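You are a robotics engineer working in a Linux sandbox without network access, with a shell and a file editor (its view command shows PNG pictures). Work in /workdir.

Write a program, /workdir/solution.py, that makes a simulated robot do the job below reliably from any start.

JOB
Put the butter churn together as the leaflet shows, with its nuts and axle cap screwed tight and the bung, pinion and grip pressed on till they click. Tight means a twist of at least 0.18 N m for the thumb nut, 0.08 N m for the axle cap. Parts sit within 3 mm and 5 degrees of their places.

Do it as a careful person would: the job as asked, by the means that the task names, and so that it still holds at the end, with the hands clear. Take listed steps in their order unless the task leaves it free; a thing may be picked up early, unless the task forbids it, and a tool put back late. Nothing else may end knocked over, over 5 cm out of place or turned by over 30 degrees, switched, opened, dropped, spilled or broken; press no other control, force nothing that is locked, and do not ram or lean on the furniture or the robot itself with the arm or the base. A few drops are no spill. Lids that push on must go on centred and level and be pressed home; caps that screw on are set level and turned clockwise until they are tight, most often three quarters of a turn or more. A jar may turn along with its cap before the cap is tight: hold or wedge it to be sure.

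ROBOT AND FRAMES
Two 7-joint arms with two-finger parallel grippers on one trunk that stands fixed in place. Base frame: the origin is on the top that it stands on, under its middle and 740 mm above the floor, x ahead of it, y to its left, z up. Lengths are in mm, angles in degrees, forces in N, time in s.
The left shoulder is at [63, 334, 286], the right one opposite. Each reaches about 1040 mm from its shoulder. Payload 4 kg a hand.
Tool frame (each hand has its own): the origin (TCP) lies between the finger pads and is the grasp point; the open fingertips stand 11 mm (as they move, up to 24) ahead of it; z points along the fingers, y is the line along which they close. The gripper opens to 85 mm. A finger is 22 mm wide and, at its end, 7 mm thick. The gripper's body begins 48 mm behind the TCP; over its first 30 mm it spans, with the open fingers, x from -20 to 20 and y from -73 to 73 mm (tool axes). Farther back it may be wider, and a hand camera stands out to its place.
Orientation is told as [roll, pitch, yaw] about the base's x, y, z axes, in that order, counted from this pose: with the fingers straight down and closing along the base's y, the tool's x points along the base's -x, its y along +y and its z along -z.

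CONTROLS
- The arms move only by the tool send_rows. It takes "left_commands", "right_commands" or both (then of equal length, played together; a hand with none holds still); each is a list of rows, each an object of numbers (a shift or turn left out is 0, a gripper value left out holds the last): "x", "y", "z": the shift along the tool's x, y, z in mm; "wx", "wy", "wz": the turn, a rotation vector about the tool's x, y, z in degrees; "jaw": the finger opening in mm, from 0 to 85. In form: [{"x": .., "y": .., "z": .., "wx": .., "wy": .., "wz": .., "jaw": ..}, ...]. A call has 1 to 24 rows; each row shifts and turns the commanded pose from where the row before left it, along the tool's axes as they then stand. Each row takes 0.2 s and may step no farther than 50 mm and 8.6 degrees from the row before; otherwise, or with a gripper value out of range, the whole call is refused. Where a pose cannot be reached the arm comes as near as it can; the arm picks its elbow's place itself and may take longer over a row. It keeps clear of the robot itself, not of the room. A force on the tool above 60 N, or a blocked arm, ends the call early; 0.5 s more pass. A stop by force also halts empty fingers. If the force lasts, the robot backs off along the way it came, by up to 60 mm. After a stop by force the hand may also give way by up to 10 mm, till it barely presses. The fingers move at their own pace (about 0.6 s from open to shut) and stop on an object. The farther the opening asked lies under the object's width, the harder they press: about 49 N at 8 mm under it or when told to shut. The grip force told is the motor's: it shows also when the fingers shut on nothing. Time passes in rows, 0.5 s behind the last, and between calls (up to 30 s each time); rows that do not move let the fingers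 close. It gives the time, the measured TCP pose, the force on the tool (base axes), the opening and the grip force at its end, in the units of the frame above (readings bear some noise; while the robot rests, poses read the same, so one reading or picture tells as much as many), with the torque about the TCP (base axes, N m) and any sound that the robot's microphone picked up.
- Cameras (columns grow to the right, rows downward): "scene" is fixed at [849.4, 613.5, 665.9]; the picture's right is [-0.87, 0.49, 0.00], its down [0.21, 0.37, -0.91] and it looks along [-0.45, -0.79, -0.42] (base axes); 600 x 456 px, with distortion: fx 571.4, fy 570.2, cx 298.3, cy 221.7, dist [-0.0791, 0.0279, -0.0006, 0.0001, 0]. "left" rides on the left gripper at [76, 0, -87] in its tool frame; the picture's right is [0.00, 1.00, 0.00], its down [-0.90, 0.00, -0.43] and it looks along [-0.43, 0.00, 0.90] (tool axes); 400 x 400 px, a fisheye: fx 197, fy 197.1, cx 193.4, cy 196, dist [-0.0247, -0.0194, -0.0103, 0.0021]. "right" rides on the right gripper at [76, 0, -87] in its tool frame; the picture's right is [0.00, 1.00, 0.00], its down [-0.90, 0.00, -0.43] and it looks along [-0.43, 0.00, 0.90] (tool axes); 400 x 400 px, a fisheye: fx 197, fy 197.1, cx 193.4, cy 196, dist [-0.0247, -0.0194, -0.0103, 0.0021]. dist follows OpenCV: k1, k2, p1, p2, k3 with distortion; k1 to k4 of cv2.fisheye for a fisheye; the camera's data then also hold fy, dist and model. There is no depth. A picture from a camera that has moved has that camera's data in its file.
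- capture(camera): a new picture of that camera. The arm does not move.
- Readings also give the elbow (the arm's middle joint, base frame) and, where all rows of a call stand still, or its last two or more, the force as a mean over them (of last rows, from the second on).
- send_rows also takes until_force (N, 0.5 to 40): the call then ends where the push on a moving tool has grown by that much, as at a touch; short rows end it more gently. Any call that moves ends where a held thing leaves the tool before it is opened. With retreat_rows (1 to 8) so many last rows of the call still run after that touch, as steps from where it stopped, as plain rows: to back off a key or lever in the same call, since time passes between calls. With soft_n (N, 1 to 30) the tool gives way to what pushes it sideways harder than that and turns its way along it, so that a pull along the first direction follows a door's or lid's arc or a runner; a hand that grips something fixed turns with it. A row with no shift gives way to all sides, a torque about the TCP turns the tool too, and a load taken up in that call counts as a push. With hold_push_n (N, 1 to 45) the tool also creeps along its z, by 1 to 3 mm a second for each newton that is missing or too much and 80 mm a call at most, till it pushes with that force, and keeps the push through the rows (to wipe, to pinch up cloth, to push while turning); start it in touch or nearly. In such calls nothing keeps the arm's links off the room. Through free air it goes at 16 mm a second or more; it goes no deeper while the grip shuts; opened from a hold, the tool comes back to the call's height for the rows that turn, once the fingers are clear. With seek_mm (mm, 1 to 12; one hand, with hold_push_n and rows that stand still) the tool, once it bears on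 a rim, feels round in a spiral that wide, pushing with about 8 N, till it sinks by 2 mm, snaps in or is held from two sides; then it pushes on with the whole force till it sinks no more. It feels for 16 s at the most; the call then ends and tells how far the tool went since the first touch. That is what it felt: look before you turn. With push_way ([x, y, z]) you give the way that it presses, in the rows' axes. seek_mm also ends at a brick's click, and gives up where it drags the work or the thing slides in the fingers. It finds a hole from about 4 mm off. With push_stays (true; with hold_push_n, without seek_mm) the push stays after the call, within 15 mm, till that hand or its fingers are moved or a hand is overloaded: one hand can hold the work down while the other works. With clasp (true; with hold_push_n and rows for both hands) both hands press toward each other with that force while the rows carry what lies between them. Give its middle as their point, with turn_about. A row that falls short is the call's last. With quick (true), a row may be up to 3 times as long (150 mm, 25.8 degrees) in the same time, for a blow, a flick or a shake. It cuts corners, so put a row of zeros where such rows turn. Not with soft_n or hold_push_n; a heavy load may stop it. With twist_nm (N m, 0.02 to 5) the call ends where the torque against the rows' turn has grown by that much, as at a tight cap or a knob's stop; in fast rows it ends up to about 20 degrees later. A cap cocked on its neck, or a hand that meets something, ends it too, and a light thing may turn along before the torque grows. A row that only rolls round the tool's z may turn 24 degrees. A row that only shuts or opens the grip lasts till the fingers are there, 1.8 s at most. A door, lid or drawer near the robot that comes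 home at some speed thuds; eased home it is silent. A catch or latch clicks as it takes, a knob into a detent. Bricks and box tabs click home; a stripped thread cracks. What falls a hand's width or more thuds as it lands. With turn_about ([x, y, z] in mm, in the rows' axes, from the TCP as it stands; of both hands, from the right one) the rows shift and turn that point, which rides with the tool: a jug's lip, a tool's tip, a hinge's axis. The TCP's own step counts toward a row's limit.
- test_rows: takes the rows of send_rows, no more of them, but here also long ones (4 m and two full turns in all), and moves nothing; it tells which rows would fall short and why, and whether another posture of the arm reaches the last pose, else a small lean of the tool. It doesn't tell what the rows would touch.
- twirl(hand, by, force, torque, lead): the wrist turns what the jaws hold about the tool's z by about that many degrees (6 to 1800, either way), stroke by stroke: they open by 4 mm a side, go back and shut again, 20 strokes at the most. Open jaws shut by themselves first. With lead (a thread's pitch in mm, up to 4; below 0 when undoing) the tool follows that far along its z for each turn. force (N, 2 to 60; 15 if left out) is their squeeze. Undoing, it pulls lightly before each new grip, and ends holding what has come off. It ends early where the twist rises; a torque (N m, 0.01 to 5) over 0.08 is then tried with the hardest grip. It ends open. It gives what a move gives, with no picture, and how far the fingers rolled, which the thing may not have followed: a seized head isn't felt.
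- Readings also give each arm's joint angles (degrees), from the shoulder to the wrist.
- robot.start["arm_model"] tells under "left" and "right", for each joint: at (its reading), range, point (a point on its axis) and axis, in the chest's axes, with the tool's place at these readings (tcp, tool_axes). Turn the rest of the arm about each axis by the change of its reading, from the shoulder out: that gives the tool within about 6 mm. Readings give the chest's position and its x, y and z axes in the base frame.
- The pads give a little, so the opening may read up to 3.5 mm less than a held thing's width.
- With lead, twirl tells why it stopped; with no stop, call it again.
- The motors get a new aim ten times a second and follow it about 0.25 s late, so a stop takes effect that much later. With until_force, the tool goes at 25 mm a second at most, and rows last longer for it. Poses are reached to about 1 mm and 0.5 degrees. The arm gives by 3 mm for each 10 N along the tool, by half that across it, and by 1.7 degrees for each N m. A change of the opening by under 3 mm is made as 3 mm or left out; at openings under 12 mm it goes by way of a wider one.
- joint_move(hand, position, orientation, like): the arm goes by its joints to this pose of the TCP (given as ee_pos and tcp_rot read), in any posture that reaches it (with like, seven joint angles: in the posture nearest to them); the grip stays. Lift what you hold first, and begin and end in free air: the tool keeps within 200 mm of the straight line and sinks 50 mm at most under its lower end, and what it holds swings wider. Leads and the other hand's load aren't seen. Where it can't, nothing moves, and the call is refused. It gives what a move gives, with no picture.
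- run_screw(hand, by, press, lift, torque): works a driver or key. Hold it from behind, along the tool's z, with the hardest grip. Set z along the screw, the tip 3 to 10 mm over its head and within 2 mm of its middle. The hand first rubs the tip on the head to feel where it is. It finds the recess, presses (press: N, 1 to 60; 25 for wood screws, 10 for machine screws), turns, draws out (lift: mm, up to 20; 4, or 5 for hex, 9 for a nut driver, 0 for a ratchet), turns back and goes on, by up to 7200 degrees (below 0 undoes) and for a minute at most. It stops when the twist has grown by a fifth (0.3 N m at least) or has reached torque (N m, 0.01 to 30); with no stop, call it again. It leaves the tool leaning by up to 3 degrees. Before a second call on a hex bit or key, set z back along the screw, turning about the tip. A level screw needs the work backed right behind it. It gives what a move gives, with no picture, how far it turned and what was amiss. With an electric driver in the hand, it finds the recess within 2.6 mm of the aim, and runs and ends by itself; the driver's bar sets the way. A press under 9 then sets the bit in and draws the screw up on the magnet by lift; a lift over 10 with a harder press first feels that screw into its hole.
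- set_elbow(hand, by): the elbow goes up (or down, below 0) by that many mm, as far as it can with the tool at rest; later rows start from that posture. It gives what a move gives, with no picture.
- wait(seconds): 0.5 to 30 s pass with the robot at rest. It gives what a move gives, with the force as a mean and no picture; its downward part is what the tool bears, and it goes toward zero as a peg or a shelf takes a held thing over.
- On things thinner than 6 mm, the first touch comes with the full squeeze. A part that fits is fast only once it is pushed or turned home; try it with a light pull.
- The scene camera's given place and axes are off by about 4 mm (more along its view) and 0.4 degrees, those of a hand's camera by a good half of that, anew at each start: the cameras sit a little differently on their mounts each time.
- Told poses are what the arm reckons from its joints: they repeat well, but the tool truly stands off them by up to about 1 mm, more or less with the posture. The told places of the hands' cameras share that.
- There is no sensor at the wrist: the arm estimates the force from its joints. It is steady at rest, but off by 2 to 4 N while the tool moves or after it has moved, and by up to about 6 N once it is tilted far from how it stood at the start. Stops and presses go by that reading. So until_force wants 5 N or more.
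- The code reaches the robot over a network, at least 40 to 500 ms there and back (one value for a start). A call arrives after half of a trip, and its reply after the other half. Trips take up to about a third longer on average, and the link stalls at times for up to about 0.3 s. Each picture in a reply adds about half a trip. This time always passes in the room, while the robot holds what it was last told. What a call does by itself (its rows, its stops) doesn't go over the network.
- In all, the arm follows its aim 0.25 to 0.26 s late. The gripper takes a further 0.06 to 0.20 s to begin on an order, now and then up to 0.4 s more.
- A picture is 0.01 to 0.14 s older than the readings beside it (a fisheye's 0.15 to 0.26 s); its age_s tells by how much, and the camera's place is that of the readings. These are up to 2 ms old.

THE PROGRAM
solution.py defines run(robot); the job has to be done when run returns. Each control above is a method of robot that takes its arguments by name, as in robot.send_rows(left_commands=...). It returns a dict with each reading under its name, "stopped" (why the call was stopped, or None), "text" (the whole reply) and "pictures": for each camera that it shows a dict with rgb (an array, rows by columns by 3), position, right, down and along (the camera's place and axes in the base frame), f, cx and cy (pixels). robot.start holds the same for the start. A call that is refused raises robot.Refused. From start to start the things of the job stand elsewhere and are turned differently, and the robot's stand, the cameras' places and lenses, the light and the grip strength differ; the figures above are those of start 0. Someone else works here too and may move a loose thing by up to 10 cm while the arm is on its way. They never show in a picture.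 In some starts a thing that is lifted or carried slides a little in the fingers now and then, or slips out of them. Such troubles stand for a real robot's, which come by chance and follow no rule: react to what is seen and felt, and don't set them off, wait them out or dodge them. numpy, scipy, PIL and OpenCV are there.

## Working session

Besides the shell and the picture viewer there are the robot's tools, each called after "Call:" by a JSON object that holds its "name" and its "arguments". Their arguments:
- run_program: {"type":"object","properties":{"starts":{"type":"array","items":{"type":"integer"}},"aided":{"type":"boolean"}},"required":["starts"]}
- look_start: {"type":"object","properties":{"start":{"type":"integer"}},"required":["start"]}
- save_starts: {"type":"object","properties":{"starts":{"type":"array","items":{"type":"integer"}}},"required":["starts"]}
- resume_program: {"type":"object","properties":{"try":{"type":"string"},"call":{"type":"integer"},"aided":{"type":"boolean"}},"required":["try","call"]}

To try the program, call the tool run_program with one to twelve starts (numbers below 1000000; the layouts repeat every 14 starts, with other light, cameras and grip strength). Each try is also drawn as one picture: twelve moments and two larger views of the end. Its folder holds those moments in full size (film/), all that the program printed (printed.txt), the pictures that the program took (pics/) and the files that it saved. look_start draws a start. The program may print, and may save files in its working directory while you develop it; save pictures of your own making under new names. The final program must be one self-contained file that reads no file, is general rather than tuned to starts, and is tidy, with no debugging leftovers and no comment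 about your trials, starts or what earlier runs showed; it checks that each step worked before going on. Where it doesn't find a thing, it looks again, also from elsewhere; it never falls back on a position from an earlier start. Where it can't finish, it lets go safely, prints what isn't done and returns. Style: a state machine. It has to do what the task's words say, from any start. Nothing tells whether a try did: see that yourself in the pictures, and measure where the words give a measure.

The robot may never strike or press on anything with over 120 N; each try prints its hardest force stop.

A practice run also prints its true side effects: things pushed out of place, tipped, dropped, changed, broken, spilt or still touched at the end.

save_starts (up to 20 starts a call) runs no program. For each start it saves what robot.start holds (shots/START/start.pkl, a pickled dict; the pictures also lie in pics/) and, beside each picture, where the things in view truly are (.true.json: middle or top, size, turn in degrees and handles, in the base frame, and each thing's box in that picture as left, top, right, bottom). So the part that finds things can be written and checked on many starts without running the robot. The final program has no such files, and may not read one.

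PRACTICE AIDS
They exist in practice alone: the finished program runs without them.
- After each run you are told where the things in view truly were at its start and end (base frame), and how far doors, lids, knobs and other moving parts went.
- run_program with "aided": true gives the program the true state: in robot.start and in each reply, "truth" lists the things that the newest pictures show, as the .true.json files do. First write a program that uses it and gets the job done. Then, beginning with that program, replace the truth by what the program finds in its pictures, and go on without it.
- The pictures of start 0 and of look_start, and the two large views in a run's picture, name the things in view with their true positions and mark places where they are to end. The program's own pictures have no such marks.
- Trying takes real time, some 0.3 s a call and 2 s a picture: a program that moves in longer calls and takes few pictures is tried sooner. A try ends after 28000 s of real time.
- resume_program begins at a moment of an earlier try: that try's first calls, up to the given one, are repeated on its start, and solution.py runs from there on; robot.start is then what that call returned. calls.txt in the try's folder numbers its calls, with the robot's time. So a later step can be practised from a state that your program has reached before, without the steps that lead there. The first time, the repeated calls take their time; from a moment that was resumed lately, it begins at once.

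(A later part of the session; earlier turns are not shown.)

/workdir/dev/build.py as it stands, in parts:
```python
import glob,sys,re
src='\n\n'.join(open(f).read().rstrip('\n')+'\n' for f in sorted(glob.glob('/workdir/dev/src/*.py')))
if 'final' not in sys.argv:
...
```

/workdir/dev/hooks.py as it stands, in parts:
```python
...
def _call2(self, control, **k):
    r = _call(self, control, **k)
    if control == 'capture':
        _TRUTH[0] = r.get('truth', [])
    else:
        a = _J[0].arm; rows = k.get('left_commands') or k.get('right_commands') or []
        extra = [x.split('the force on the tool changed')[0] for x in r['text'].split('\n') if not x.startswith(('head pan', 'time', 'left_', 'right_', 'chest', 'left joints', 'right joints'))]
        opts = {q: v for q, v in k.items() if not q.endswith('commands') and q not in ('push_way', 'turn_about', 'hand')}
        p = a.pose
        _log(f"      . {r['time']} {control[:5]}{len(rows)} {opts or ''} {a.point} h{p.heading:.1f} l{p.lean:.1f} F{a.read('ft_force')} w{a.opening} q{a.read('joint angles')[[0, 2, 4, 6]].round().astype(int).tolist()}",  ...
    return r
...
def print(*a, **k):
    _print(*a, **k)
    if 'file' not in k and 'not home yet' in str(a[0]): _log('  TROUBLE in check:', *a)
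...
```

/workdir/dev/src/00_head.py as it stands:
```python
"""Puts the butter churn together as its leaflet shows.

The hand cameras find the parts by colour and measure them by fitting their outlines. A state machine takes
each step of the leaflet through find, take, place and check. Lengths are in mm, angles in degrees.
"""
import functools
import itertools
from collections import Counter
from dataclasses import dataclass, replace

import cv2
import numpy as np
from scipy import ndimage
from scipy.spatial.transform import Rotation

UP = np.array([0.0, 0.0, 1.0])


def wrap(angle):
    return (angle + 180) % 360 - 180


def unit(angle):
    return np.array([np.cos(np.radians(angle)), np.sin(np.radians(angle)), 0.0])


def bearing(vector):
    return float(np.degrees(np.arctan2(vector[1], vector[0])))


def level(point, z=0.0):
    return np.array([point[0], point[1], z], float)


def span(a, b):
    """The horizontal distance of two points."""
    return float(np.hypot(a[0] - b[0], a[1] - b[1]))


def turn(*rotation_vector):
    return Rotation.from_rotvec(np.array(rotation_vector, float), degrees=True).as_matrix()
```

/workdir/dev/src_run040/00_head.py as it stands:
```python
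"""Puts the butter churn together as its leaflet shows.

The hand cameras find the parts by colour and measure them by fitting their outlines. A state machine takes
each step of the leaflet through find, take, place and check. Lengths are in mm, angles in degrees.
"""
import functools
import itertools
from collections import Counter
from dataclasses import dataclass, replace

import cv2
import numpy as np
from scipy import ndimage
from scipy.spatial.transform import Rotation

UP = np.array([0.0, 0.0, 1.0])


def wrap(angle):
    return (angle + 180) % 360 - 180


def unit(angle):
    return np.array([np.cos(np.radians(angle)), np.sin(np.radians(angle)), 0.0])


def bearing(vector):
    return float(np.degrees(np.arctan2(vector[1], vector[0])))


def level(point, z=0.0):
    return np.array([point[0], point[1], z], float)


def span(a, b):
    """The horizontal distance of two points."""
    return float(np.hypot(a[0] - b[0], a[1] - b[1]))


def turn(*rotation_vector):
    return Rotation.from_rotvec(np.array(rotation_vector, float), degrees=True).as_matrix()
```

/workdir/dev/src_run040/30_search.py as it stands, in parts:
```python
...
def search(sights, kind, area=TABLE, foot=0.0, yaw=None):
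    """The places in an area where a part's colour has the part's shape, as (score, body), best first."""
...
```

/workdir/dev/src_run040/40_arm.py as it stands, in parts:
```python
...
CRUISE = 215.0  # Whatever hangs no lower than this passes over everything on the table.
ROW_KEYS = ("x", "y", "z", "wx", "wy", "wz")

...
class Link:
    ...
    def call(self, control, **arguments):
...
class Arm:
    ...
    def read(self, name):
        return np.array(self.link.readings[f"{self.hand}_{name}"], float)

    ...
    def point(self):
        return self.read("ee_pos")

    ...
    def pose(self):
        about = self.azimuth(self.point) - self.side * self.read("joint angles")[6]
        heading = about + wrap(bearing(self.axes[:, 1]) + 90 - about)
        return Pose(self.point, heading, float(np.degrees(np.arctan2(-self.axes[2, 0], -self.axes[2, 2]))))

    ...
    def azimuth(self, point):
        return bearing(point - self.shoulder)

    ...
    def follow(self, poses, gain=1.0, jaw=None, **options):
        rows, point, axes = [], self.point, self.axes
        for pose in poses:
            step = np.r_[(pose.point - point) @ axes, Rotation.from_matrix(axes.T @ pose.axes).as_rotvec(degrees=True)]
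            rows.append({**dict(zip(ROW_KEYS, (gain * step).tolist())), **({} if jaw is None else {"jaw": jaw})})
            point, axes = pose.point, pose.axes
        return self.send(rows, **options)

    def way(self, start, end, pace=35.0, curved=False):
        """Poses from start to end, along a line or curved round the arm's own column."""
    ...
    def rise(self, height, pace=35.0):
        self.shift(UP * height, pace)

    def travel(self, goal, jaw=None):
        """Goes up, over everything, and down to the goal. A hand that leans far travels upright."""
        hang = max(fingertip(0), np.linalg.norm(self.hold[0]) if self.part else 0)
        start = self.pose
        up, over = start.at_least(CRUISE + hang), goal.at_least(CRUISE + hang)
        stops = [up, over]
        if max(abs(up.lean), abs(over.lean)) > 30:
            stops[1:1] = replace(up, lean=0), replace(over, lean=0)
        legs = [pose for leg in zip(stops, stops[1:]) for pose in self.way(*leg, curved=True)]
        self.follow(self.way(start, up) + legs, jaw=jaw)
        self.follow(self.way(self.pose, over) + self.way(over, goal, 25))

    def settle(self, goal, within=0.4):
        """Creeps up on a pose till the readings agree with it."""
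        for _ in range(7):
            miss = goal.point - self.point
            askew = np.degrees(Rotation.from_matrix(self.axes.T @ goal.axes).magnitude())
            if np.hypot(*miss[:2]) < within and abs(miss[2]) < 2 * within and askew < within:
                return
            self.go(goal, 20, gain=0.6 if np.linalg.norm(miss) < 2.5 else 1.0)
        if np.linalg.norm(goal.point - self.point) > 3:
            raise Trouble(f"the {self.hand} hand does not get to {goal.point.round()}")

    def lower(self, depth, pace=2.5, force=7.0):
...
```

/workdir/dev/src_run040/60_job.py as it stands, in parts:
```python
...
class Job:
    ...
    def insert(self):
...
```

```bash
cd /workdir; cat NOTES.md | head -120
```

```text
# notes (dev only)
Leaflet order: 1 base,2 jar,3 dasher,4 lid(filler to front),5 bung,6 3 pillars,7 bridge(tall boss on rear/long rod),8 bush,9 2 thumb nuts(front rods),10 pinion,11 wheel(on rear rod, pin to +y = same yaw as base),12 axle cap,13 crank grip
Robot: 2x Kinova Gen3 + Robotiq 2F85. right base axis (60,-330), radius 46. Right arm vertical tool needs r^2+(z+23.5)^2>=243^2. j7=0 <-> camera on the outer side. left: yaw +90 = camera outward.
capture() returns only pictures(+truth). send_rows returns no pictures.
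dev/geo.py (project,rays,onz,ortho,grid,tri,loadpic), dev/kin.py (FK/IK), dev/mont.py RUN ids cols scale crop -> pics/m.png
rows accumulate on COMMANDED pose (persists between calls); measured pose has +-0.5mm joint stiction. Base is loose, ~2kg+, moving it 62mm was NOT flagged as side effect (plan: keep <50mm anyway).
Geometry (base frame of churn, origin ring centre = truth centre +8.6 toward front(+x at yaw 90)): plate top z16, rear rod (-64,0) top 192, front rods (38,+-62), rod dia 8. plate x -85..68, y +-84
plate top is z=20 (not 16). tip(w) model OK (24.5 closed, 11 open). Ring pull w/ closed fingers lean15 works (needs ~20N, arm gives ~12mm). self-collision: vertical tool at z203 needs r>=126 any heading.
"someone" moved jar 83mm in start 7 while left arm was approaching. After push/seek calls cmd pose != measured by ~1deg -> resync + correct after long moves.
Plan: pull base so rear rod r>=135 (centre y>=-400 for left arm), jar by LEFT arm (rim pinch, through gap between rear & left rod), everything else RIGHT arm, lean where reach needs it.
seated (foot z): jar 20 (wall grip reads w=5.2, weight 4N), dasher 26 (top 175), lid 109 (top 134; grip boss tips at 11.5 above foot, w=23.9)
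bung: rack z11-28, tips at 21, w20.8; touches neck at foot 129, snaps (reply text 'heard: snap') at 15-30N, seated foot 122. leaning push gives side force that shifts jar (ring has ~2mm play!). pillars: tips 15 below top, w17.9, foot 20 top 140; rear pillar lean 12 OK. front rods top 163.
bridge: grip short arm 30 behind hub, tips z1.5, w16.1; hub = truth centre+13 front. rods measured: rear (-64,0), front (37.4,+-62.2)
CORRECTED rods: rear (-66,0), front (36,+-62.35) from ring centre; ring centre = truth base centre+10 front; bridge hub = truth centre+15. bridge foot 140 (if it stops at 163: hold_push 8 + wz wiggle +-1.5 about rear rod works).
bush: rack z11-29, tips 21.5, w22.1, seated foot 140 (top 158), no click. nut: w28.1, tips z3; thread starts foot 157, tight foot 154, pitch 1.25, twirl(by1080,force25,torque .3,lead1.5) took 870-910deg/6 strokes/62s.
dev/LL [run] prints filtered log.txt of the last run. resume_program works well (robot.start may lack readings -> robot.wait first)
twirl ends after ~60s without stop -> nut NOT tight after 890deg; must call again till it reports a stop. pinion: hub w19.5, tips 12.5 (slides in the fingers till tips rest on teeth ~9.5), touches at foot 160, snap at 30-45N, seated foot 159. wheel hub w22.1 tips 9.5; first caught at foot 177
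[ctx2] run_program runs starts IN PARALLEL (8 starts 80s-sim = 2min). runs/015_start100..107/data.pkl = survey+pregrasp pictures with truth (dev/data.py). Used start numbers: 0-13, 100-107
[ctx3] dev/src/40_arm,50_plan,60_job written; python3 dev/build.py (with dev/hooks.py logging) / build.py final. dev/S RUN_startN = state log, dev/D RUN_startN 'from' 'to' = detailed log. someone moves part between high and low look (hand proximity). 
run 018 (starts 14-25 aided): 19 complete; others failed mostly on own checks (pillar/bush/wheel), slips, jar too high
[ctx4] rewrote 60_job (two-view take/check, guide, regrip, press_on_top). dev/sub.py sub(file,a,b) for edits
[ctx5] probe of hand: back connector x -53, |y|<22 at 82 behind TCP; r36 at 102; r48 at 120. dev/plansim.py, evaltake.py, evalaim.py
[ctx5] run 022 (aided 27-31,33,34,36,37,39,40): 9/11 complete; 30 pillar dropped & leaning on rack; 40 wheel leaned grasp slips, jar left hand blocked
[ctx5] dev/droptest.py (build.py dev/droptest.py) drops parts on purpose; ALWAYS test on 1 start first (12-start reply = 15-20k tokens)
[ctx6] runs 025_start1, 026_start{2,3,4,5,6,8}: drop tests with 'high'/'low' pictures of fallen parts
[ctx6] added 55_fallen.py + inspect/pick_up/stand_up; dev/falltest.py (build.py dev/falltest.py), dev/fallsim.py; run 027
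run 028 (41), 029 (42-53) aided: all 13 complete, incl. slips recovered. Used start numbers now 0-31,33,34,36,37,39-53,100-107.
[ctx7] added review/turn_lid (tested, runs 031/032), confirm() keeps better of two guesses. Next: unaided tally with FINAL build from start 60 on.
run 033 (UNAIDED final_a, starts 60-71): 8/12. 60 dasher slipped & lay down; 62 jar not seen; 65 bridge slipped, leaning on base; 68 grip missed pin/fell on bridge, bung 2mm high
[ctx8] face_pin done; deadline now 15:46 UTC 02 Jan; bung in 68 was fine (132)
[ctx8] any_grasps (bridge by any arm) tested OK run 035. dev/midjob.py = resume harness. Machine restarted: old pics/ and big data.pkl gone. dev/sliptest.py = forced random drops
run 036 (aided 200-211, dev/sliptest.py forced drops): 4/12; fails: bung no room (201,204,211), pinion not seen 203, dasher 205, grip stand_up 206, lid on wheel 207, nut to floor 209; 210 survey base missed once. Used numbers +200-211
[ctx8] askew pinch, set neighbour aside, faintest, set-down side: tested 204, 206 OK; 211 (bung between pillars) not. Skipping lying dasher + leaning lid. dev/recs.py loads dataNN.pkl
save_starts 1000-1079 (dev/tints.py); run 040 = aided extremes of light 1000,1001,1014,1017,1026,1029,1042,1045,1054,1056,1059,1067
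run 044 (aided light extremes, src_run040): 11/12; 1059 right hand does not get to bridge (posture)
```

```bash
cd /workdir; sed -n 654,742p runs/044_start1059/log.txt | cut -c1-260
```

```text
take bridge t=614.8
      . 618.0 send_8  [ 287.  -643.4  240.4] h-80.7 l-0.2 F[ 0.9  1.3 -0.6] w31.6 q[-77, -30, 10, -37]
      . 619.0 send_2  [ 286.2 -644.1  240.4] h-80.7 l0.1 F[ 1.1  1.2 -0.9] w31.6 q[-78, -30, 10, -36]
      . 619.9 send_1  [ 286.2 -644.1  240.4] h-80.7 l0.1 F[ 1.1  1.3 -0.9] w31.6 q[-78, -30, 10, -36]
    look #60 
    search bridge ['0.93@316,-647']
    fit 0.80/279 moved [0.1 0.3 0. ] bridge [ 317.  -646.1    0. ] y-1.2 ERR [-0.4  0.2  0. ] dy-0.2
      . 623.2 send_12  [ 286.4 -646.1  240.2] h-1.1 l0.1 F[0.9 1.  0.6] w31.6 q[-89, -46, 17, 36]
      . 624.3 send_2  [ 287.1 -645.1  240.3] h-1.0 l-0.2 F[1.2 0.8 0.7] w31.6 q[-89, -47, 16, 37]
      . 630.5 send_24 {'until_force': 10} [ 286.9 -645.7  122.5] h-1.0 l-0.2 F[0.9 0.4 2.2] w31.6 q[-83, -40, 27, 27]
      . 633.6 send_13 {'until_force': 10} [ 287.6 -645.6   58.6] h-1.0 l-0.2 F[0.2 1.4 1.1] w31.6 q[-78, -33, 34, 21]
      . 634.4 send_1  [ 287.6 -645.7   59. ] h-1.0 l-0.3 F[0.3 1.4 1. ] w31.6 q[-78, -33, 34, 21]
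    look #61 
    search bridge ['0.07@299,-660', '0.05@315,-628', '0.02@329,-662']
  TROUBLE in take: the bridge is not where it should be
recover bridge t=634.4
      . 635.5 send_1  [ 287.6 -645.7   59. ] h-1.0 l-0.3 F[0.2 1.4 1. ] w31.6 q[-78, -33, 34, 21]
      . 638.2 send_10  [ 287.7 -644.8  240. ] h-1.0 l-0.4 F[ 2.1  1.3 -0.3] w31.6 q[-90, -47, 17, 36]
find bridge t=638.2
      . 639.4 send_2  [ 316.9 -646.5  240. ] h4.0 l0.4 F[-0.2  0.1 -0.4] w60.8 q[-84, -47, 19, 36]
      . 640.4 send_2  [ 317.1 -646.3  240. ] h4.0 l-0.4 F[-0.8 -0.4 -0.7] w60.8 q[-85, -47, 19, 36]
      . 641.1 send_1  [ 317.1 -646.2  239.9] h4.0 l-0.4 F[-0.8 -0.4 -0.6] w60.8 q[-85, -47, 19, 36]
    look #62 
    TRUTH gear bridge [386.0, -600.0, 10.0] [0.0, 19.0] yaw 92.0 tilt 0
      . 645.0 send_16  [ 317.3 -646.   240.5] h-105.7 l0.0 F[0.5 2.2 0. ] w60.8 q[-67, -21, 7, -62]
      . 646.0 send_2  [ 317.1 -646.2  239.3] h-106.1 l0.0 F[0.3 1.6 0.4] w60.8 q[-67, -21, 7, -62]
      . 646.8 send_1  [ 317.1 -646.2  239.4] h-106.1 l0.0 F[0.4 1.5 0.4] w60.8 q[-67, -21, 7, -62]
    look #63 
    TRUTH gear bridge [386.0, -600.0, 10.0] [0.0, 19.0] yaw 92.0 tilt 0
      . 649.2 send_8  [ 142.3 -502.6  290.3] h-62.1 l-0.2 F[0.7 1.9 0. ] w60.8 q[-85, -14, -4, 10]
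      . 650.2 send_2  [ 142.6 -503.1  290.2] h-62.1 l0.0 F[ 0.7  1.9 -0.2] w60.8 q[-85, -15, -4, 10]
      . 651.0 send_1  [ 142.6 -503.1  290.2] h-62.1 l0.0 F[ 0.8  1.8 -0.2] w60.8 q[-85, -15, -4, 10]
    look #64 
    TRUTH gear bridge [386.0, -600.0, 10.0] [0.0, 19.0] yaw 92.0 tilt 0
      . 653.0 send_7  [ 252.9 -349.4  290.6] h-64.8 l0.1 F[0.4 0.  0.4] w60.8 q[-78, -44, -17, -24]
      . 654.0 send_2  [ 253.5 -350.4  289.5] h-64.8 l0.4 F[0.5 0.6 0.9] w60.8 q[-78, -44, -17, -24]
      . 654.8 send_1  [ 253.6 -350.4  289.6] h-64.8 l0.4 F[0.5 0.7 0.8] w60.8 q[-78, -44, -17, -24]
    look #65 
    TRUTH gear bridge [386.0, -600.0, 10.0] [0.0, 19.0] yaw 92.0 tilt 0
      . 657.3 send_9  [ 254.4 -350.3  289.8] h-9.8 l-0.2 F[-0.2  1.7  0.4] w60.8 q[-58, -35, -11, 17]
      . 658.3 send_2  [ 254.  -349.5  290. ] h-10.4 l-0.2 F[ 0.   1.1 -0.2] w60.8 q[-58, -35, -11, 17]
      . 659.1 send_1  [ 254.  -349.5  290. ] h-10.4 l-0.2 F[ 0.   1.2 -0.2] w60.8 q[-58, -35, -11, 17]
    look #66 
    TRUTH gear bridge [386.0, -600.0, 10.0] [0.0, 19.0] yaw 92.0 tilt 0
      . 661.5 send_9  [ 253.6 -349.4  290.2] h45.4 l-0.1 F[-1.2  1.3 -0.4] w60.8 q[-41, -24, -7, 65]
      . 662.5 send_2  [ 253.6 -351.   290. ] h44.8 l-0.1 F[-0.9  1.9 -0.4] w60.8 q[-41, -24, -7, 64]
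      . 663.3 send_1  [ 253.6 -350.9  290. ] h44.8 l-0.1 F[-0.9  1.9 -0.4] w60.8 q[-41, -24, -7, 64]
    look #67 
    TRUTH gear bridge [386.0, -600.0, 10.0] [0.0, 19.0] yaw 92.0 tilt 0
      . 665.4 send_7  [ 226.3 -167.1  289. ] h37.9 l0.3 F[0.5 0.5 0. ] w60.8 q[-41, -58, -19, 27]
      . 666.5 send_2  [ 227.3 -168.1  289.9] h37.9 l-0.3 F[ 0.5  1.4 -1.5] w60.8 q[-40, -57, -20, 28]
      . 667.3 send_1  [ 227.3 -168.1  290. ] h37.9 l-0.3 F[ 0.6  1.4 -1.5] w60.8 q[-40, -57, -20, 28]
    look #68 
    TRUTH gear bridge [386.0, -600.0, 10.0] [0.0, 19.0] yaw 92.0 tilt 0
    fit 0.90/971 moved [-0.3  0.2  0. ] rack [  87.3 -634.     0. ] y-10.5
    search bridge ['0.90@398,-599', '0.90@398,-599', '0.90@398,-599', '0.34@432,-539', '0.34@432,-539', '0.34@432,-539', '0.33@434,-659', '0.33@434,-659', '0.33@434,-659', '0.31@336,-603', '0.31@336,-603', '0.31@336,-603']
    fit 0.83/1512 moved [0.5 0.4 0. ] bridge [ 399.5 -599.6    0. ] y1.8 ERR [-0.9 -0.1  0. ] dy-0.2
    fit 0.70/1517 moved [0.3 0.3 0. ] bridge [ 399.3 -599.7    0. ] y121.9 ERR [-1.1 -0.2  0. ] dy119.9
    fit 0.68/1514 moved [0.3 0.4 0. ] bridge [ 399.3 -599.6    0. ] y-118.2 ERR [-1.1 -0.1  0. ] dy-120.2
  cpu 3.8
choose bridge t=667.3
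take bridge t=667.3
      . 676.2 send_20  [ 370.  -601.1  238.4] h-77.8 l0.0 F[1.1 2.3 0.4] w31.6 q[-176, -99, -39, 5]
      . 677.2 send_2  [ 369.3 -600.3  240.7] h-78.2 l0.0 F[1.1 2.4 0. ] w31.6 q[-175, -98, -39, 4]
      . 678.0 send_1  [ 369.3 -600.3  240.6] h-78.2 l0.0 F[1.2 2.4 0. ] w31.6 q[-175, -98, -39, 4]
    look #69 
    search bridge ['0.93@399,-600']
    fit 0.79/280 moved [-0.3 -0.2  0. ] bridge [ 399.9 -599.     0. ] y1.6 ERR [-0.5  0.5  0. ] dy-0.4
      . 681.2 send_12  [ 370.3 -600.   240. ] h1.5 l0.0 F[ 1.3  0.9 -0.6] w31.6 q[-175, -99, -38, 84]
      . 682.2 send_2  [ 369.2 -599.1  239.7] h1.3 l0.0 F[ 1.7  1.1 -0.7] w31.6 q[-175, -99, -38, 84]
      . 686.4 send_24 {'until_force': 10} [ 371.4 -599.2  157. ] h1.9 l0.0 F[0.3 1.  1.4] w31.6 q[-176, -87, -59, 102] right hand out of reach, approached as far as the arm can: row 18 (row 18: joint 1 at its end (1 is at the shoulder); short by 6.0 mm and 1.0
      . 687.7 send_13 {'until_force': 10} [ 373.5 -599.1  142.8] h2.3 l-0.4 F[ 0.7 -0.1  0.3] w31.6 q[-176, -88, -61, 103] right hand out of reach, approached as far as the arm can: row 4 (row 4: joint 1 at its end (1 is at the shoulder); short by 6.0 mm and 1
      . 688.5 send_1  [ 373.5 -599.1  142.9] h2.3 l-0.4 F[ 0.8 -0.1  0.3] w31.6 q[-176, -88, -61, 103]
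    look #70 
    search bridge ['0.92@400,-599']
    fit 0.79/414 moved [ 0.2 -0.   0. ] bridge [ 400.1 -599.1    0. ] y1.7 ERR [-0.3  0.4  0. ] dy-0.3
    fit 0.79/694 moved [ 0.2 -0.   0. ] bridge [ 400.  -599.1    0. ] y1.7 ERR [-0.3  0.4  0. ] dy-0.3
    fit 0.79/694 moved [-0.1  0.   0. ] bridge [ 400.  -599.1    0. ] y1.7 ERR [-0.3  0.4  0. ] dy-0.3
      . 689.7 send_5  [ 374.7 -598.   137.1] h2.3 l-0.4 F[1.4 0.6 0.5] w31.6 q[-176, -91, -60, 102] right hand out of reach, approached as far as the arm can: row 1 (row 1: joint 1 at its end (1 is at the shoulder); short by 11.0 mm and 1.0 degrees)
      . 690.5 send_4  [ 376.  -598.   128.4] h2.8 l-0.1 F[1.2 0.7 0.9] w31.6 q[-175, -89, -62, 103] right hand out of reach, approached as far as the arm can: row 1 (row 1: joint 1 at its end (1 is at the shoulder); short by 10.0 mm and 1.0 degrees)
      . 691.3 send_4  [ 376.  -597.8  124.8] h2.8 l-0.1 F[1.5 0.9 0.8] w31.6 q[-175, -90, -63, 104] right hand out of reach, approached as far as the arm can: row 1 (row 1: joint 1 at its end (1 is at the shoulder); short by 15.0 mm and 1.0 degrees)
      . 692.0 send_4  [ 377.1 -597.7  121.4] h3.3 l-0.1 F[0.4 0.6 0.6] w31.6 q[-175, -88, -64, 105] right hand out of reach, approached as far as the arm can: row 1 (row 1: joint 1 at its end (1 is at the shoulder); short by 13.0 mm and 1.0 degrees)
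      . 692.8 send_4  [ 378.2 -596.5  118.8] h3.3 l-0.1 F[-0.2  0.3  0.2] w31.6 q[-175, -89, -64, 105] right hand out of reach, approached as far as the arm can: row 1 (row 1: joint 1 at its end (1 is at the shoulder); short by 13.0 mm and 1.0 degrees)
      . 693.6 send_4  [ 379.1 -597.   115.7] h3.3 l-0.1 F[-0.1 -0.1  0.8] w31.6 q[-175, -89, -64, 105] right hand out of reach, approached as far as the arm can: row 1 (row 1: joint 1 at its end (1 is at the shoulder); short by 13.0 mm and 1.0 degrees)
      . 694.4 send_3  [ 379.4 -597.   112.8] h3.8 l-0.5 F[-0.3  0.3  0.7] w31.6 q[-175, -89, -66, 106] right hand out of reach, approached as far as the arm can: row 1 (row 1: joint 1 at its end (1 is at the shoulder); short by 16.0 mm and 1.0 degrees)
  TROUBLE in take: the right hand does not get to [ 370. -600.   59.]
recover bridge t=694.4
      . 695.1 send_1  [ 379.4 -597.   112.8] h3.8 l-0.5 F[-0.3  0.4  0.7] w31.6 q[-175, -89, -66, 106]
      . 695.9 send_7  [ 380.5 -596.3  122.6] h4.2 l-0.7 F[0.6 0.5 0.3] w31.6 q[-175, -88, -64, 106] right hand out of reach, approached as far as the arm can: row 1 (row 1: joint 1 at its end (1 is at the shoulder); short by 9.0 mm and 1.0 degrees)
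```

```bash
cd /workdir; python3 - <<'E'
import re,glob
for d in sorted(glob.glob('runs/044_*')):
    if '1059' in d: continue
    L=open(d+'/log.txt').read().split('\n')
    prev=None;state=None;bad=False
    for l in L:
        if l and not l.startswith(' '): state=l
        m=re.search(r'^\s+\. (\S+) (.*) F\[.* q\[(.*?)\]',l)
        if m:
            q=[int(x) for x in m.group(3).split(',')]
            b=abs(q[0])>125 or abs(q[1])>95
            if b!=bad:
                print(d[-4:],'IN ' if b else 'out',state,'|',prev,'->',m.group(1),m.group(2),q)
            bad=b
            prev=(m.group(1),m.group(2),q)
E
```

```text
1000 IN  find nut t=814.3 | ('826.5', 'send_1  [ 405.5 -474.9  240.9] h32.2 l0.3', [-74, -90, 44, 8]) -> 830.7 send_14  [ 141.9 -502.9  288.9] h-61.9 l-0.3 [-157, -129, 26, -43]
1000 out carry nut t=934.3 | ('934.3', 'send_4  [ 405.9 -473.8   53.8] h-22.6 l0.0', [-162, -110, -62, 62]) -> 937.9 send_13  [ 286.4 -316.5  242.1] h-1.0 l0.0 [-98, -61, -31, 49]
1001 IN  take bush t=569.2 | ('576.6', 'send_1  [ 132.2 -648.   239.8] h-156.7 l0.2', [-113, -40, 7, -87]) -> 579.9 send_12  [ 134.1 -648.3  240. ] h-77.0 l0.1 [-126, -59, 14, -16]
1001 out take bush t=569.2 | ('581.0', 'send_2  [ 133.9 -648.1  240.1] h-77.2 l0.1', [-126, -59, 14, -16]) -> 586.5 send_24 {'until_force': 10} [ 134.1 -648.5  122.1] h-77.2 l0.2 [-112, -47, 30, -31]
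1001 IN  take nut t=621.8 | ('621.8', 'send_1  [ 257.3 -389.9  240.3] h-72.0 l0.3', [-122, -54, -33, 9]) -> 626.5 send_17  [ 327.  -528.2  240.3] h43.7 l0.2 [-166, -112, -18, 104]
1001 out carry nut t=649.5 | ('649.5', 'send_4  [ 325.5 -527.3   53.1] h-36.7 l-0.1', [-173, -107, -64, 69]) -> 653.0 send_14  [ 275.4 -321.4  243.2] h15.2 l0.0 [-97, -58, -30, 67]
1014 IN  take nut t=662.5 | ('662.5', 'send_1  [ 250.4 -377.9  239.6] h-69.0 l0.2', [-100, -54, -23, -12]) -> 665.2 send_7  [ 406.3 -475.4  240.7] h-102.7 l-0.2 [-151, -93, -38, -36]
1014 out carry nut t=685.4 | ('685.4', 'send_4  [ 405.6 -474.1   53.3] h-22.5 l-0.1', [-167, -122, -54, 56]) -> 688.5 send_13  [ 288.3 -317.4  244.1] h-0.9 l0.1 [-86, -64, -21, 31]
1026 IN  carry bush t=758.6 | ('758.6', 'send_4  [ 130.6 -659.3   72.5] h-77.5 l0.0', [-107, -40, 38, -38]) -> 763.1 send_18  [ 251.6 -397.   250.3] h10.4 l0.1 [-133, -126, 16, 9]
1026 out carry nut t=823.2 | ('823.2', 'send_4  [ 371.8 -431.7   52.7] h-28.0 l-0.2', [-163, -124, -55, 50]) -> 826.6 send_12  [ 275.2 -328.4  242.7] h10.4 l-0.2 [-79, -57, -18, 41]
1029 IN  take nut t=716.7 | ('716.7', 'send_1  [ 249.7 -389.9  239.5] h-72.3 l-0.2', [-114, -54, -29, 0]) -> 719.2 send_7  [ 326.3 -528.4  239. ] h-116.9 l0.5 [-159, -81, -40, -28]
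1029 out carry nut t=740.3 | ('740.3', 'send_4  [ 325.3 -528.1   53.1] h-37.1 l-0.1', [-173, -107, -64, 68]) -> 743.7 send_14  [ 269.7 -321.3  243.4] h14.1 l0.1 [-96, -57, -30, 67]
1045 IN  take bush t=699.9 | ('706.5', 'send_1  [ 107.3 -692.3  239.9] h-162.7 l-0.3', [-118, -46, 14, -95]) -> 710.1 send_12  [ 106.  -693.7  239.9] h-82.9 l0.2 [-131, -67, 25, -26]
1045 out take bush t=699.9 | ('711.2', 'send_2  [ 106.3 -692.7  240.1] h-83.0 l-0.2', [-131, -67, 25, -27]) -> 716.8 send_24 {'until_force': 10} [ 105.6 -692.8  122.2] h-83.0 l-0.1 [-121, -55, 39, -39]
1045 IN  carry bush t=726.5 | ('726.5', 'send_4  [ 105.6 -692.5   73.3] h-83.0 l-0.2', [-116, -48, 45, -44]) -> 731.1 send_19  [ 240.9 -399.5  252.7] h4.4 l-0.4 [-126, -126, 21, -5]
1045 out take nut t=760.8 | ('772.2', 'send_2  [ 239.  -524.1  240.3] h-76.9 l-0.1', [-127, -79, 2, -30]) -> 777.8 send_24 {'until_force': 10} [ 239.5 -523.7  123. ] h-76.9 l-0.1 [-92, -55, 30, -63]
1054 IN  take nut t=715.7 | ('715.7', 'send_1  [ 251.4 -397.7  239.9] h-74.4 l-0.2', [-110, -56, -26, -8]) -> 721.1 send_18  [ 373.8 -432.2  239.7] h52.1 l-0.1 [-151, -118, -15, 91]
1054 out carry nut t=746.1 | ('746.1', 'send_4  [ 372.9 -431.9   54.1] h-28.0 l0.2', [-162, -122, -55, 50]) -> 749.5 send_12  [ 274.3 -327.3  242.4] h11.9 l0.1 [-78, -58, -18, 42]
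1056 IN  find nut t=767.3 | ('779.9', 'send_1  [ 406.9 -475.2  239.3] h32.5 l0.0', [-74, -79, 36, 18]) -> 784.2 send_14  [ 141.9 -501.4  290.4] h-62.2 l-0.3 [-163, -130, 23, -37]
1056 out carry nut t=892.5 | ('892.5', 'send_4  [ 405.8 -551.1   53.4] h-32.4 l0.4', [-173, -109, -62, 59]) -> 896.3 send_15  [ 294.9 -315.5  241.5] h-3.1 l0.5 [-102, -63, -33, 49]
```

```bash
cd /workdir; python3 - <<'E'
import sys
sys.path.insert(0,'/workdir/dev'); from sub import sub
sub('40_arm.py','''        self.follow(self.way(start, up) + legs, jaw=jaw)
        self.follow(self.way(self.pose, over) + self.way(over, goal, 25))
''','''        self.follow(self.way(start, up) + legs, jaw=jaw)
        if abs(self.read("joint angles")[0]) > WOUND:
            self.unwind()
        self.follow(self.way(self.pose, over) + self.way(over, goal, 25))

    def unwind(self):
        """Changes, high over the table, to the posture with the elbow right over the line from shoulder to wrist."""
        self.rise(70)
        joints, outward = self.read("joint angles"), self.azimuth(self.point)
        like = [outward, 0, 0, joints[3], 0, joints[5], self.side * (outward - self.pose.heading)]
        with contextlib.suppress(Trouble):
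            self.link.call("joint_move", hand=self.hand, position=self.point.tolist(),
                           orientation=self.read("tcp_rot").tolist(), like=[float(angle) for angle in like])
''')
sub('40_arm.py','''ROW_KEYS = (''','''WOUND = 140.0  # With its first joint turned farther than this, the arm may not get down to the table.
ROW_KEYS = (''')
sub('00_head.py','import functools','import contextlib\nimport functools')
E
sed -i "s/q{a.read('joint angles')\[\[0, 2, 4, 6\]\]/q{a.read('joint angles')[[0, 1, 2, 4, 6]]/" dev/hooks.py; grep -c "0, 1, 2, 4, 6" dev/hooks.py
python3 dev/build.py dev/midjob.py; grep -n " 66[5-9]\.\| 67[0-9]\.\|=66[5-9]\|=67[0-9]" runs/044_start1059/calls.txt | cut -c1-150; sed -n 1,3p runs/044_start1059/calls.txt | cut -c1-200
```

```text
1
1872 lines ['aim', 'carry', 'check', 'choose', 'find', 'finish', 'insert', 'inspect', 'make_room', 'next_step', 'pick_up', 'press', 'press_on_top', 'pull_base', 'recover', 'regrip', 'release', 'review', 'screw', 'set_aside', 'stand_up', 'survey', 'take', 'thread_jar', 'turn_lid']
446:446 665.4 s send_rows
447:447 666.5 s send_rows
448:448 667.3 s send_rows
449:449 667.4 s capture
450:450 676.2 s send_rows
451:451 677.2 s send_rows
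452:452 678.0 s send_rows
453:453 678.1 s capture
1 4.8 s send_rows
2 5.8 s send_rows
3 9.8 s send_rows
```

Call:
{"name": "resume_program", "arguments": {"try": "044_start1059", "call": 452, "aided": true}}

```text
start 1059: the program ran to its end; ended at 781 s after 68 calls; force stops 0; side effects: none; picture: runs/045_start1059/film.png
truly, at the start (base frame, mm): churn base middle [210.0, -395.0, 96.0], turned 90.0 degrees; churn jar middle [83.0, -196.0, 48.0], turned 72.0 degrees; paddle dasher middle [102.0, -560.0, 85.0], turned 124.0 degrees; churn lid middle [261.0, -102.0, 13.0], turned 108.0 degrees; pillar middle [59.0, -711.0, 70.0], turned 79.0 degrees; pillar middle [69.0, -659.0, 70.0], turned 79.0 degrees; pillar middle [78.0, -608.0, 70.0], turned 79.0 degrees; gear bridge middle [303.0, -646.0, 10.0], turned 89.0 degrees; bearing bush middle [105.0, -693.0, 20.0], turned 79.0 degrees; gear wheel middle [300.0, -240.0, 12.0], turned 89.0 degrees; filler bung middle [115.0, -642.0, 20.0], turned 79.0 degrees; thumb nut middle [239.0, -524.0, 7.0], turned 125.0 degrees; thumb nut middle [350.0, -413.0, 7.0], turned 57.0 degrees; pinion middle [332.0, -330.0, 12.0], turned 90.0 degrees; axle cap middle [386.0, -269.0, 10.0], turned 125.0 degrees; crank grip middle [382.0, -177.0, 20.0], turned 86.0 degrees
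truly, at the end (base frame, mm): churn base middle [242.0, -390.0, 96.0], turned 85.0 degrees; churn jar middle [252.0, -392.0, 68.0], turned 135.0 degrees; paddle dasher middle [252.0, -392.0, 101.0], turned -161.0 degrees; churn lid middle [251.0, -392.0, 122.0], turned 85.0 degrees; pillar middle [187.0, -385.0, 80.0], turned 175.0 degrees; pillar middle [294.0, -332.0, 80.0], turned 164.0 degrees; pillar middle [282.0, -457.0, 80.0], turned 161.0 degrees; gear bridge middle [238.0, -390.0, 150.0], turned 85.0 degrees; bearing bush middle [105.0, -693.0, 20.0], turned 80.0 degrees; gear wheel middle [300.0, -240.0, 12.0], turned 89.0 degrees; filler bung middle [281.0, -395.0, 131.0], turned 104.0 degrees; thumb nut middle [239.0, -524.0, 7.0], turned 125.0 degrees; thumb nut middle [350.0, -413.0, 7.0], turned 57.0 degrees; pinion middle [392.0, -340.0, 12.0], turned 88.0 degrees; axle cap middle [386.0, -269.0, 10.0], turned 125.0 degrees; crank grip middle [382.0, -177.0, 20.0], turned 86.0 degrees
```

```bash
cd /workdir; cut -c1-200 runs/045_start1059/log.txt | grep -v "fit \|search" | head -100; cat runs/045_start1059/printed.txt
```

```text
      . 679.0 wait0 {'seconds': 0.5} [ 369.2 -600.1  240.5] h-78.2 l0.0 F[1.1 2.4 0.1] w31.6 q[-175, -39, -98, -39, 4]
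      . 680.2 send_1  [ 369.2 -600.1  240.4] h-78.7 l0.0 F[1.8 2.2 0.3] w60.8 q[-175, -39, -98, -39, 4]
      . 681.0 send_1  [ 369.2 -600.1  240.5] h-78.7 l0.0 F[1.7 2.1 0.3] w60.8 q[-175, -39, -98, -39, 4]
STEPS ['bridge', 'bush', 'nut', 'nut', 'pinion', 'wheel', 'cap', 'grip']
      . 683.5 send_9  [ 161.1 -519.8  290.1] h-61.6 l-0.2 F[ 1.  -1.2 -0.4] w60.8 q[-138, -22, -50, -18, 33]
      . 684.5 send_2  [ 160.4 -520.9  290.4] h-62.2 l0.1 F[ 0.4 -0.4  0. ] w60.8 q[-139, -22, -50, -18, 32]
      . 685.3 send_1  [ 160.5 -520.9  290.4] h-62.2 l0.0 F[ 0.3 -0.5  0.1] w60.8 q[-139, -22, -50, -18, 32]
    look #0 
      . 687.4 send_7  [ 272.2 -366.7  289.8] h-64.7 l-0.1 F[ 1.3 -1.5 -0.8] w60.8 q[-120, -47, -48, -33, 15]
      . 688.4 send_2  [ 272.  -367.3  289.8] h-65.3 l0.3 F[ 1.5 -0.7 -0.3] w60.8 q[-121, -46, -48, -33, 15]
      . 689.1 send_1  [ 272.1 -367.3  289.8] h-65.3 l0.3 F[ 1.5 -0.7 -0.3] w60.8 q[-121, -46, -48, -33, 15]
    look #1 
      . 691.6 send_9  [ 272.  -367.8  289.7] h-9.7 l-0.1 F[2.1 1.7 0.5] w60.8 q[-103, -32, -52, -26, 49]
      . 692.6 send_2  [ 272.7 -366.7  289.7] h-10.3 l0.1 F[1.5 1.9 1.2] w60.8 q[-104, -33, -53, -26, 49]
      . 693.4 send_1  [ 272.7 -366.7  289.7] h-10.3 l0.1 F[1.5 1.8 1.2] w60.8 q[-104, -33, -53, -26, 49]
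    look #2 
      . 696.0 send_9  [ 271.8 -367.   289.9] h45.1 l-0.1 F[0.9 0.7 0. ] w60.8 q[-83, -21, -49, -16, 86]
      . 697.0 send_2  [ 271.8 -366.9  289.8] h45.0 l-0.1 F[ 0.9  0.8 -0.1] w60.8 q[-83, -21, -49, -16, 85]
      . 697.8 send_1  [ 271.8 -366.9  289.9] h45.0 l-0.1 F[0.8 0.7 0. ] w60.8 q[-83, -21, -49, -16, 85]
    look #3 
      . 700.0 send_7  [ 245.  -184.4  289.4] h37.7 l0.4 F[0.7 0.4 0.2] w60.8 q[-71, -43, -54, -33, 63]
      . 701.0 send_2  [ 244.8 -184.8  290.4] h38.2 l-0.1 F[0.7 0.5 0.1] w60.8 q[-71, -43, -53, -33, 63]
      . 701.8 send_1  [ 244.8 -184.8  290.4] h38.2 l-0.1 F[0.6 0.4 0.1] w60.8 q[-71, -43, -53, -33, 63]
    look #4 
    mount [-0.36, 3.32, -1.11, 0.1, 0.1, 0.02]
    mount [-0.4, 3.4, -1.11, 0.11, 0.1, 0.02]
next_step bridge t=701.8
choose bridge t=701.8
take bridge t=701.8
      . 711.5 send_19  [ 371.1 -600.3  240.2] h-78.2 l0.0 F[-0.1  2.3 -0.6] w31.6 q[-174, -52, -82, -52, 17]
      . 712.7 send_3  [ 371.2 -599.9  310.2] h-78.3 l0.1 F[ 0.   0.8 -1. ] w31.6 q[-175, -47, -79, -46, 12]
      . 720.6 joint0 {'position': [371.2, -599.9, 310.2], 'orientation': [0.0, -0.1, 101.7], 'like': [-40.934704101752594, 0.0, 0.0, 87.3, 0.0, 100.2, -37.3652958982474]} [ 371.3 -599.6  310.4] h-78.4
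      . 722.0 send_4  [ 369.7 -599.7  239.8] h-78.1 l0.2 F[1.1 0.4 0.8] w31.6 q[-30, 18, 14, -5, -32]
      . 722.8 send_1  [ 369.7 -599.7  240.2] h-78.1 l0.2 F[1.  0.4 0.8] w31.6 q[-30, 18, 14, -5, -32]
    look #5 
      . 725.9 send_12  [ 369.6 -601.5  240.1] h2.0 l0.1 F[0.5 0.7 0. ] w31.6 q[-42, 18, 0, 0, 43]
      . 726.9 send_2  [ 370.1 -600.5  239.6] h1.8 l-0.3 F[1.  1.2 0.3] w31.6 q[-42, 18, 0, 0, 43]
      . 732.2 send_24 {'until_force': 10} [ 370.8 -601.   121.8] h1.8 l-0.3 F[0.7 1.2 0.6] w31.6 q[-41, 28, 0, 0, 43]
      . 735.4 send_13 {'until_force': 10} [ 371.  -600.7   58.6] h1.8 l-0.3 F[1.1 0.8 1.1] w31.6 q[-41, 35, 0, 0, 43]
      . 736.2 send_1  [ 371.1 -600.8   59. ] h1.8 l-0.3 F[1.1 0.9 1.2] w31.6 q[-41, 35, 0, 0, 43]
    look #6 
      . 737.3 send_1  [ 369.5 -601.1   58.9] h1.8 l0.1 F[1.1 1.  0.6] w31.6 q[-42, 35, 0, 0, 43]
      . 739.3 send_7 {'until_force': 10} [ 369.5 -601.    28.4] h1.8 l0.1 F[1.4 1.1 1.4] w31.6 q[-42, 39, 0, 0, 43]
      . 740.1 send_1  [ 370.  -601.4   27.7] h1.8 l0.1 F[1.3 1.6 1.5] w31.6 q[-42, 39, 0, 0, 43]
      . 740.9 send_1  [ 370.7 -600.5   26.4] h1.8 l0.1 F[1.5 2.  1. ] w31.6 q[-41, 39, 0, 0, 43]
      . 741.7 send_1  [ 370.  -601.4   27.5] h1.8 l-0.3 F[1.4 2.5 1.4] w31.6 q[-42, 39, 0, 0, 43]
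      . 742.4 send_1  [ 369.  -600.4   26.2] h1.8 l0.1 F[1.7 1.6 1.8] w31.6 q[-42, 39, 0, 0, 43]
      . 743.2 send_1  [ 369.2 -600.6   26.3] h1.8 l0.1 F[1.6 1.7 1.8] w31.6 q[-42, 39, 0, 0, 43]
      . 744.0 send_1  [ 370.4 -600.6   26.6] h1.8 l0.1 F[1.  1.9 0.8] w31.6 q[-41, 39, 0, 0, 43]
      . 745.0 send_1  [ 370.5 -600.5   27.4] h1.8 l-0.3 F[ 0.6  1.5 -0.1] w15.9 q[-41, 39, 0, 0, 43]
      . 746.4 send_4  [ 370.8 -600.8   51.6] h1.8 l-0.3 F[ 0.2  1.6 -2.8] w15.9 q[-41, 36, 0, 0, 43]
carry bridge t=746.4
      . 749.9 send_15  [ 223.2 -387.   255.3] h-5.2 l-0.1 F[1.4 0.7 0.6] w15.9 q[-30, -16, -8, -2, 19]
      . 750.9 send_2  [ 222.6 -388.6  241.8] h-5.3 l-0.1 F[1.1 0.4 0.4] w15.9 q[-30, -15, -8, -2, 19]
aim bridge t=750.9
      . 751.7 send_1  [ 222.6 -388.6  242. ] h-5.3 l-0.1 F[1.1 0.4 0.4] w15.9 q[-30, -15, -8, -2, 19]
    look #7 bridge [ 251.7 -391.3  214.5] y-5.3 ERR [-0.6 -0.1  0.5] dy-0.3
      . 752.9 send_2  [ 222.5 -388.8  228.3] h-5.3 l-0.3 F[0.8 0.9 0.3] w15.9 q[-30, -14, -7, -2, 20]
      . 753.6 send_1  [ 222.5 -388.8  228.4] h-5.3 l-0.6 F[0.7 1.1 0.6] w15.9 q[-30, -14, -7, -2, 19]
insert bridge t=753.6
      . 756.8 send_24 {'until_force': 7.0} [ 222.6 -388.9  202.8] h-5.4 l-0.2 F[-0.4  1.  -0.4] w15.9 q[-30, -11, -8, -2, 19] stopped in row 13 (right hand): 
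      . 758.4 send_5 {'hold_push_n': 8} [ 222.1 -388.7  197. ] h-5.1 l-0.4 F[-1.1  2.   1.4] w15.9 q[-30, -10, -8, -2, 19]
      . 761.9 send_14 {'until_force': 7.0} [ 222.4 -388.5  167.1] h-5.1 l-0.5 F[ 1.2  2.1 -0.1] w15.9 q[-30, -6, -8, -2, 18] stopped in row 14 (right hand): 
release bridge t=761.9
      . 763.3 send_1  [ 223.3 -389.3  167. ] h-5.1 l-0.5 F[ 1.4  1.6 -0.9] w32.1 q[-30, -6, -8, -2, 18]
      . 764.9 send_5  [ 223.4 -389.5  240.4] h-5.1 l-0.6 F[ 0.9  1.4 -1.2] w32.1 q[-29, -15, -6, -2, 19]
check bridge t=764.9
      . 767.2 send_7  [ 251.1 -391.5  240. ] h37.1 l0.2 F[-0.8  0.6  0.3] w59.9 q[-20, -10, -1, 0, 56]
      . 768.2 send_2  [ 250.9 -391.6  240. ] h36.9 l0.2 F[-0.9  0.7  0.3] w59.9 q[-20, -10, -1, 0, 55]
      . 769.0 send_1  [ 250.9 -391.6  240. ] h36.9 l0.2 F[-0.8  0.7  0.3] w59.9 q[-20, -10, -1, 0, 55]
    look #8 
      . 772.9 send_16  [ 250.9 -391.6  239.8] h-73.0 l-0.3 F[0.6 0.9 0.8] w59.9 q[-39, -11, -17, -4, -49]
      . 773.8 send_2  [ 251.1 -391.8  239.9] h-72.8 l0.1 F[0.2 0.9 0.8] w59.9 q[-39, -10, -16, -4, -49]
      . 774.6 send_1  [ 251.1 -391.8  239.8] h-72.8 l0.1 F[0.2 0.9 0.8] w59.9 q[-39, -10, -17, -4, -49]
    look #9 
next_step  t=774.6
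finish  t=774.6
      . 775.9 send_1  [ 251.1 -391.8  239.8] h-72.3 l0.1 F[-0.3  1.   0.5] w75.9 q[-39, -10, -16, -4, -48]
      . 779.2 send_10  [ 250.1 -618.7  330.5] h-55.2 l0.2 F[-0.2  0.2  0.1] w75.9 q[-52, 5, 5, 0, 2]
      . 781.0 send_2  [ 249.  -620.7  329.1] h-55.3 l0.0 F[0.9 1.3 0.8] w75.9 q[-52, 5, 5, 0, 2]
END 781.0 left 0
```

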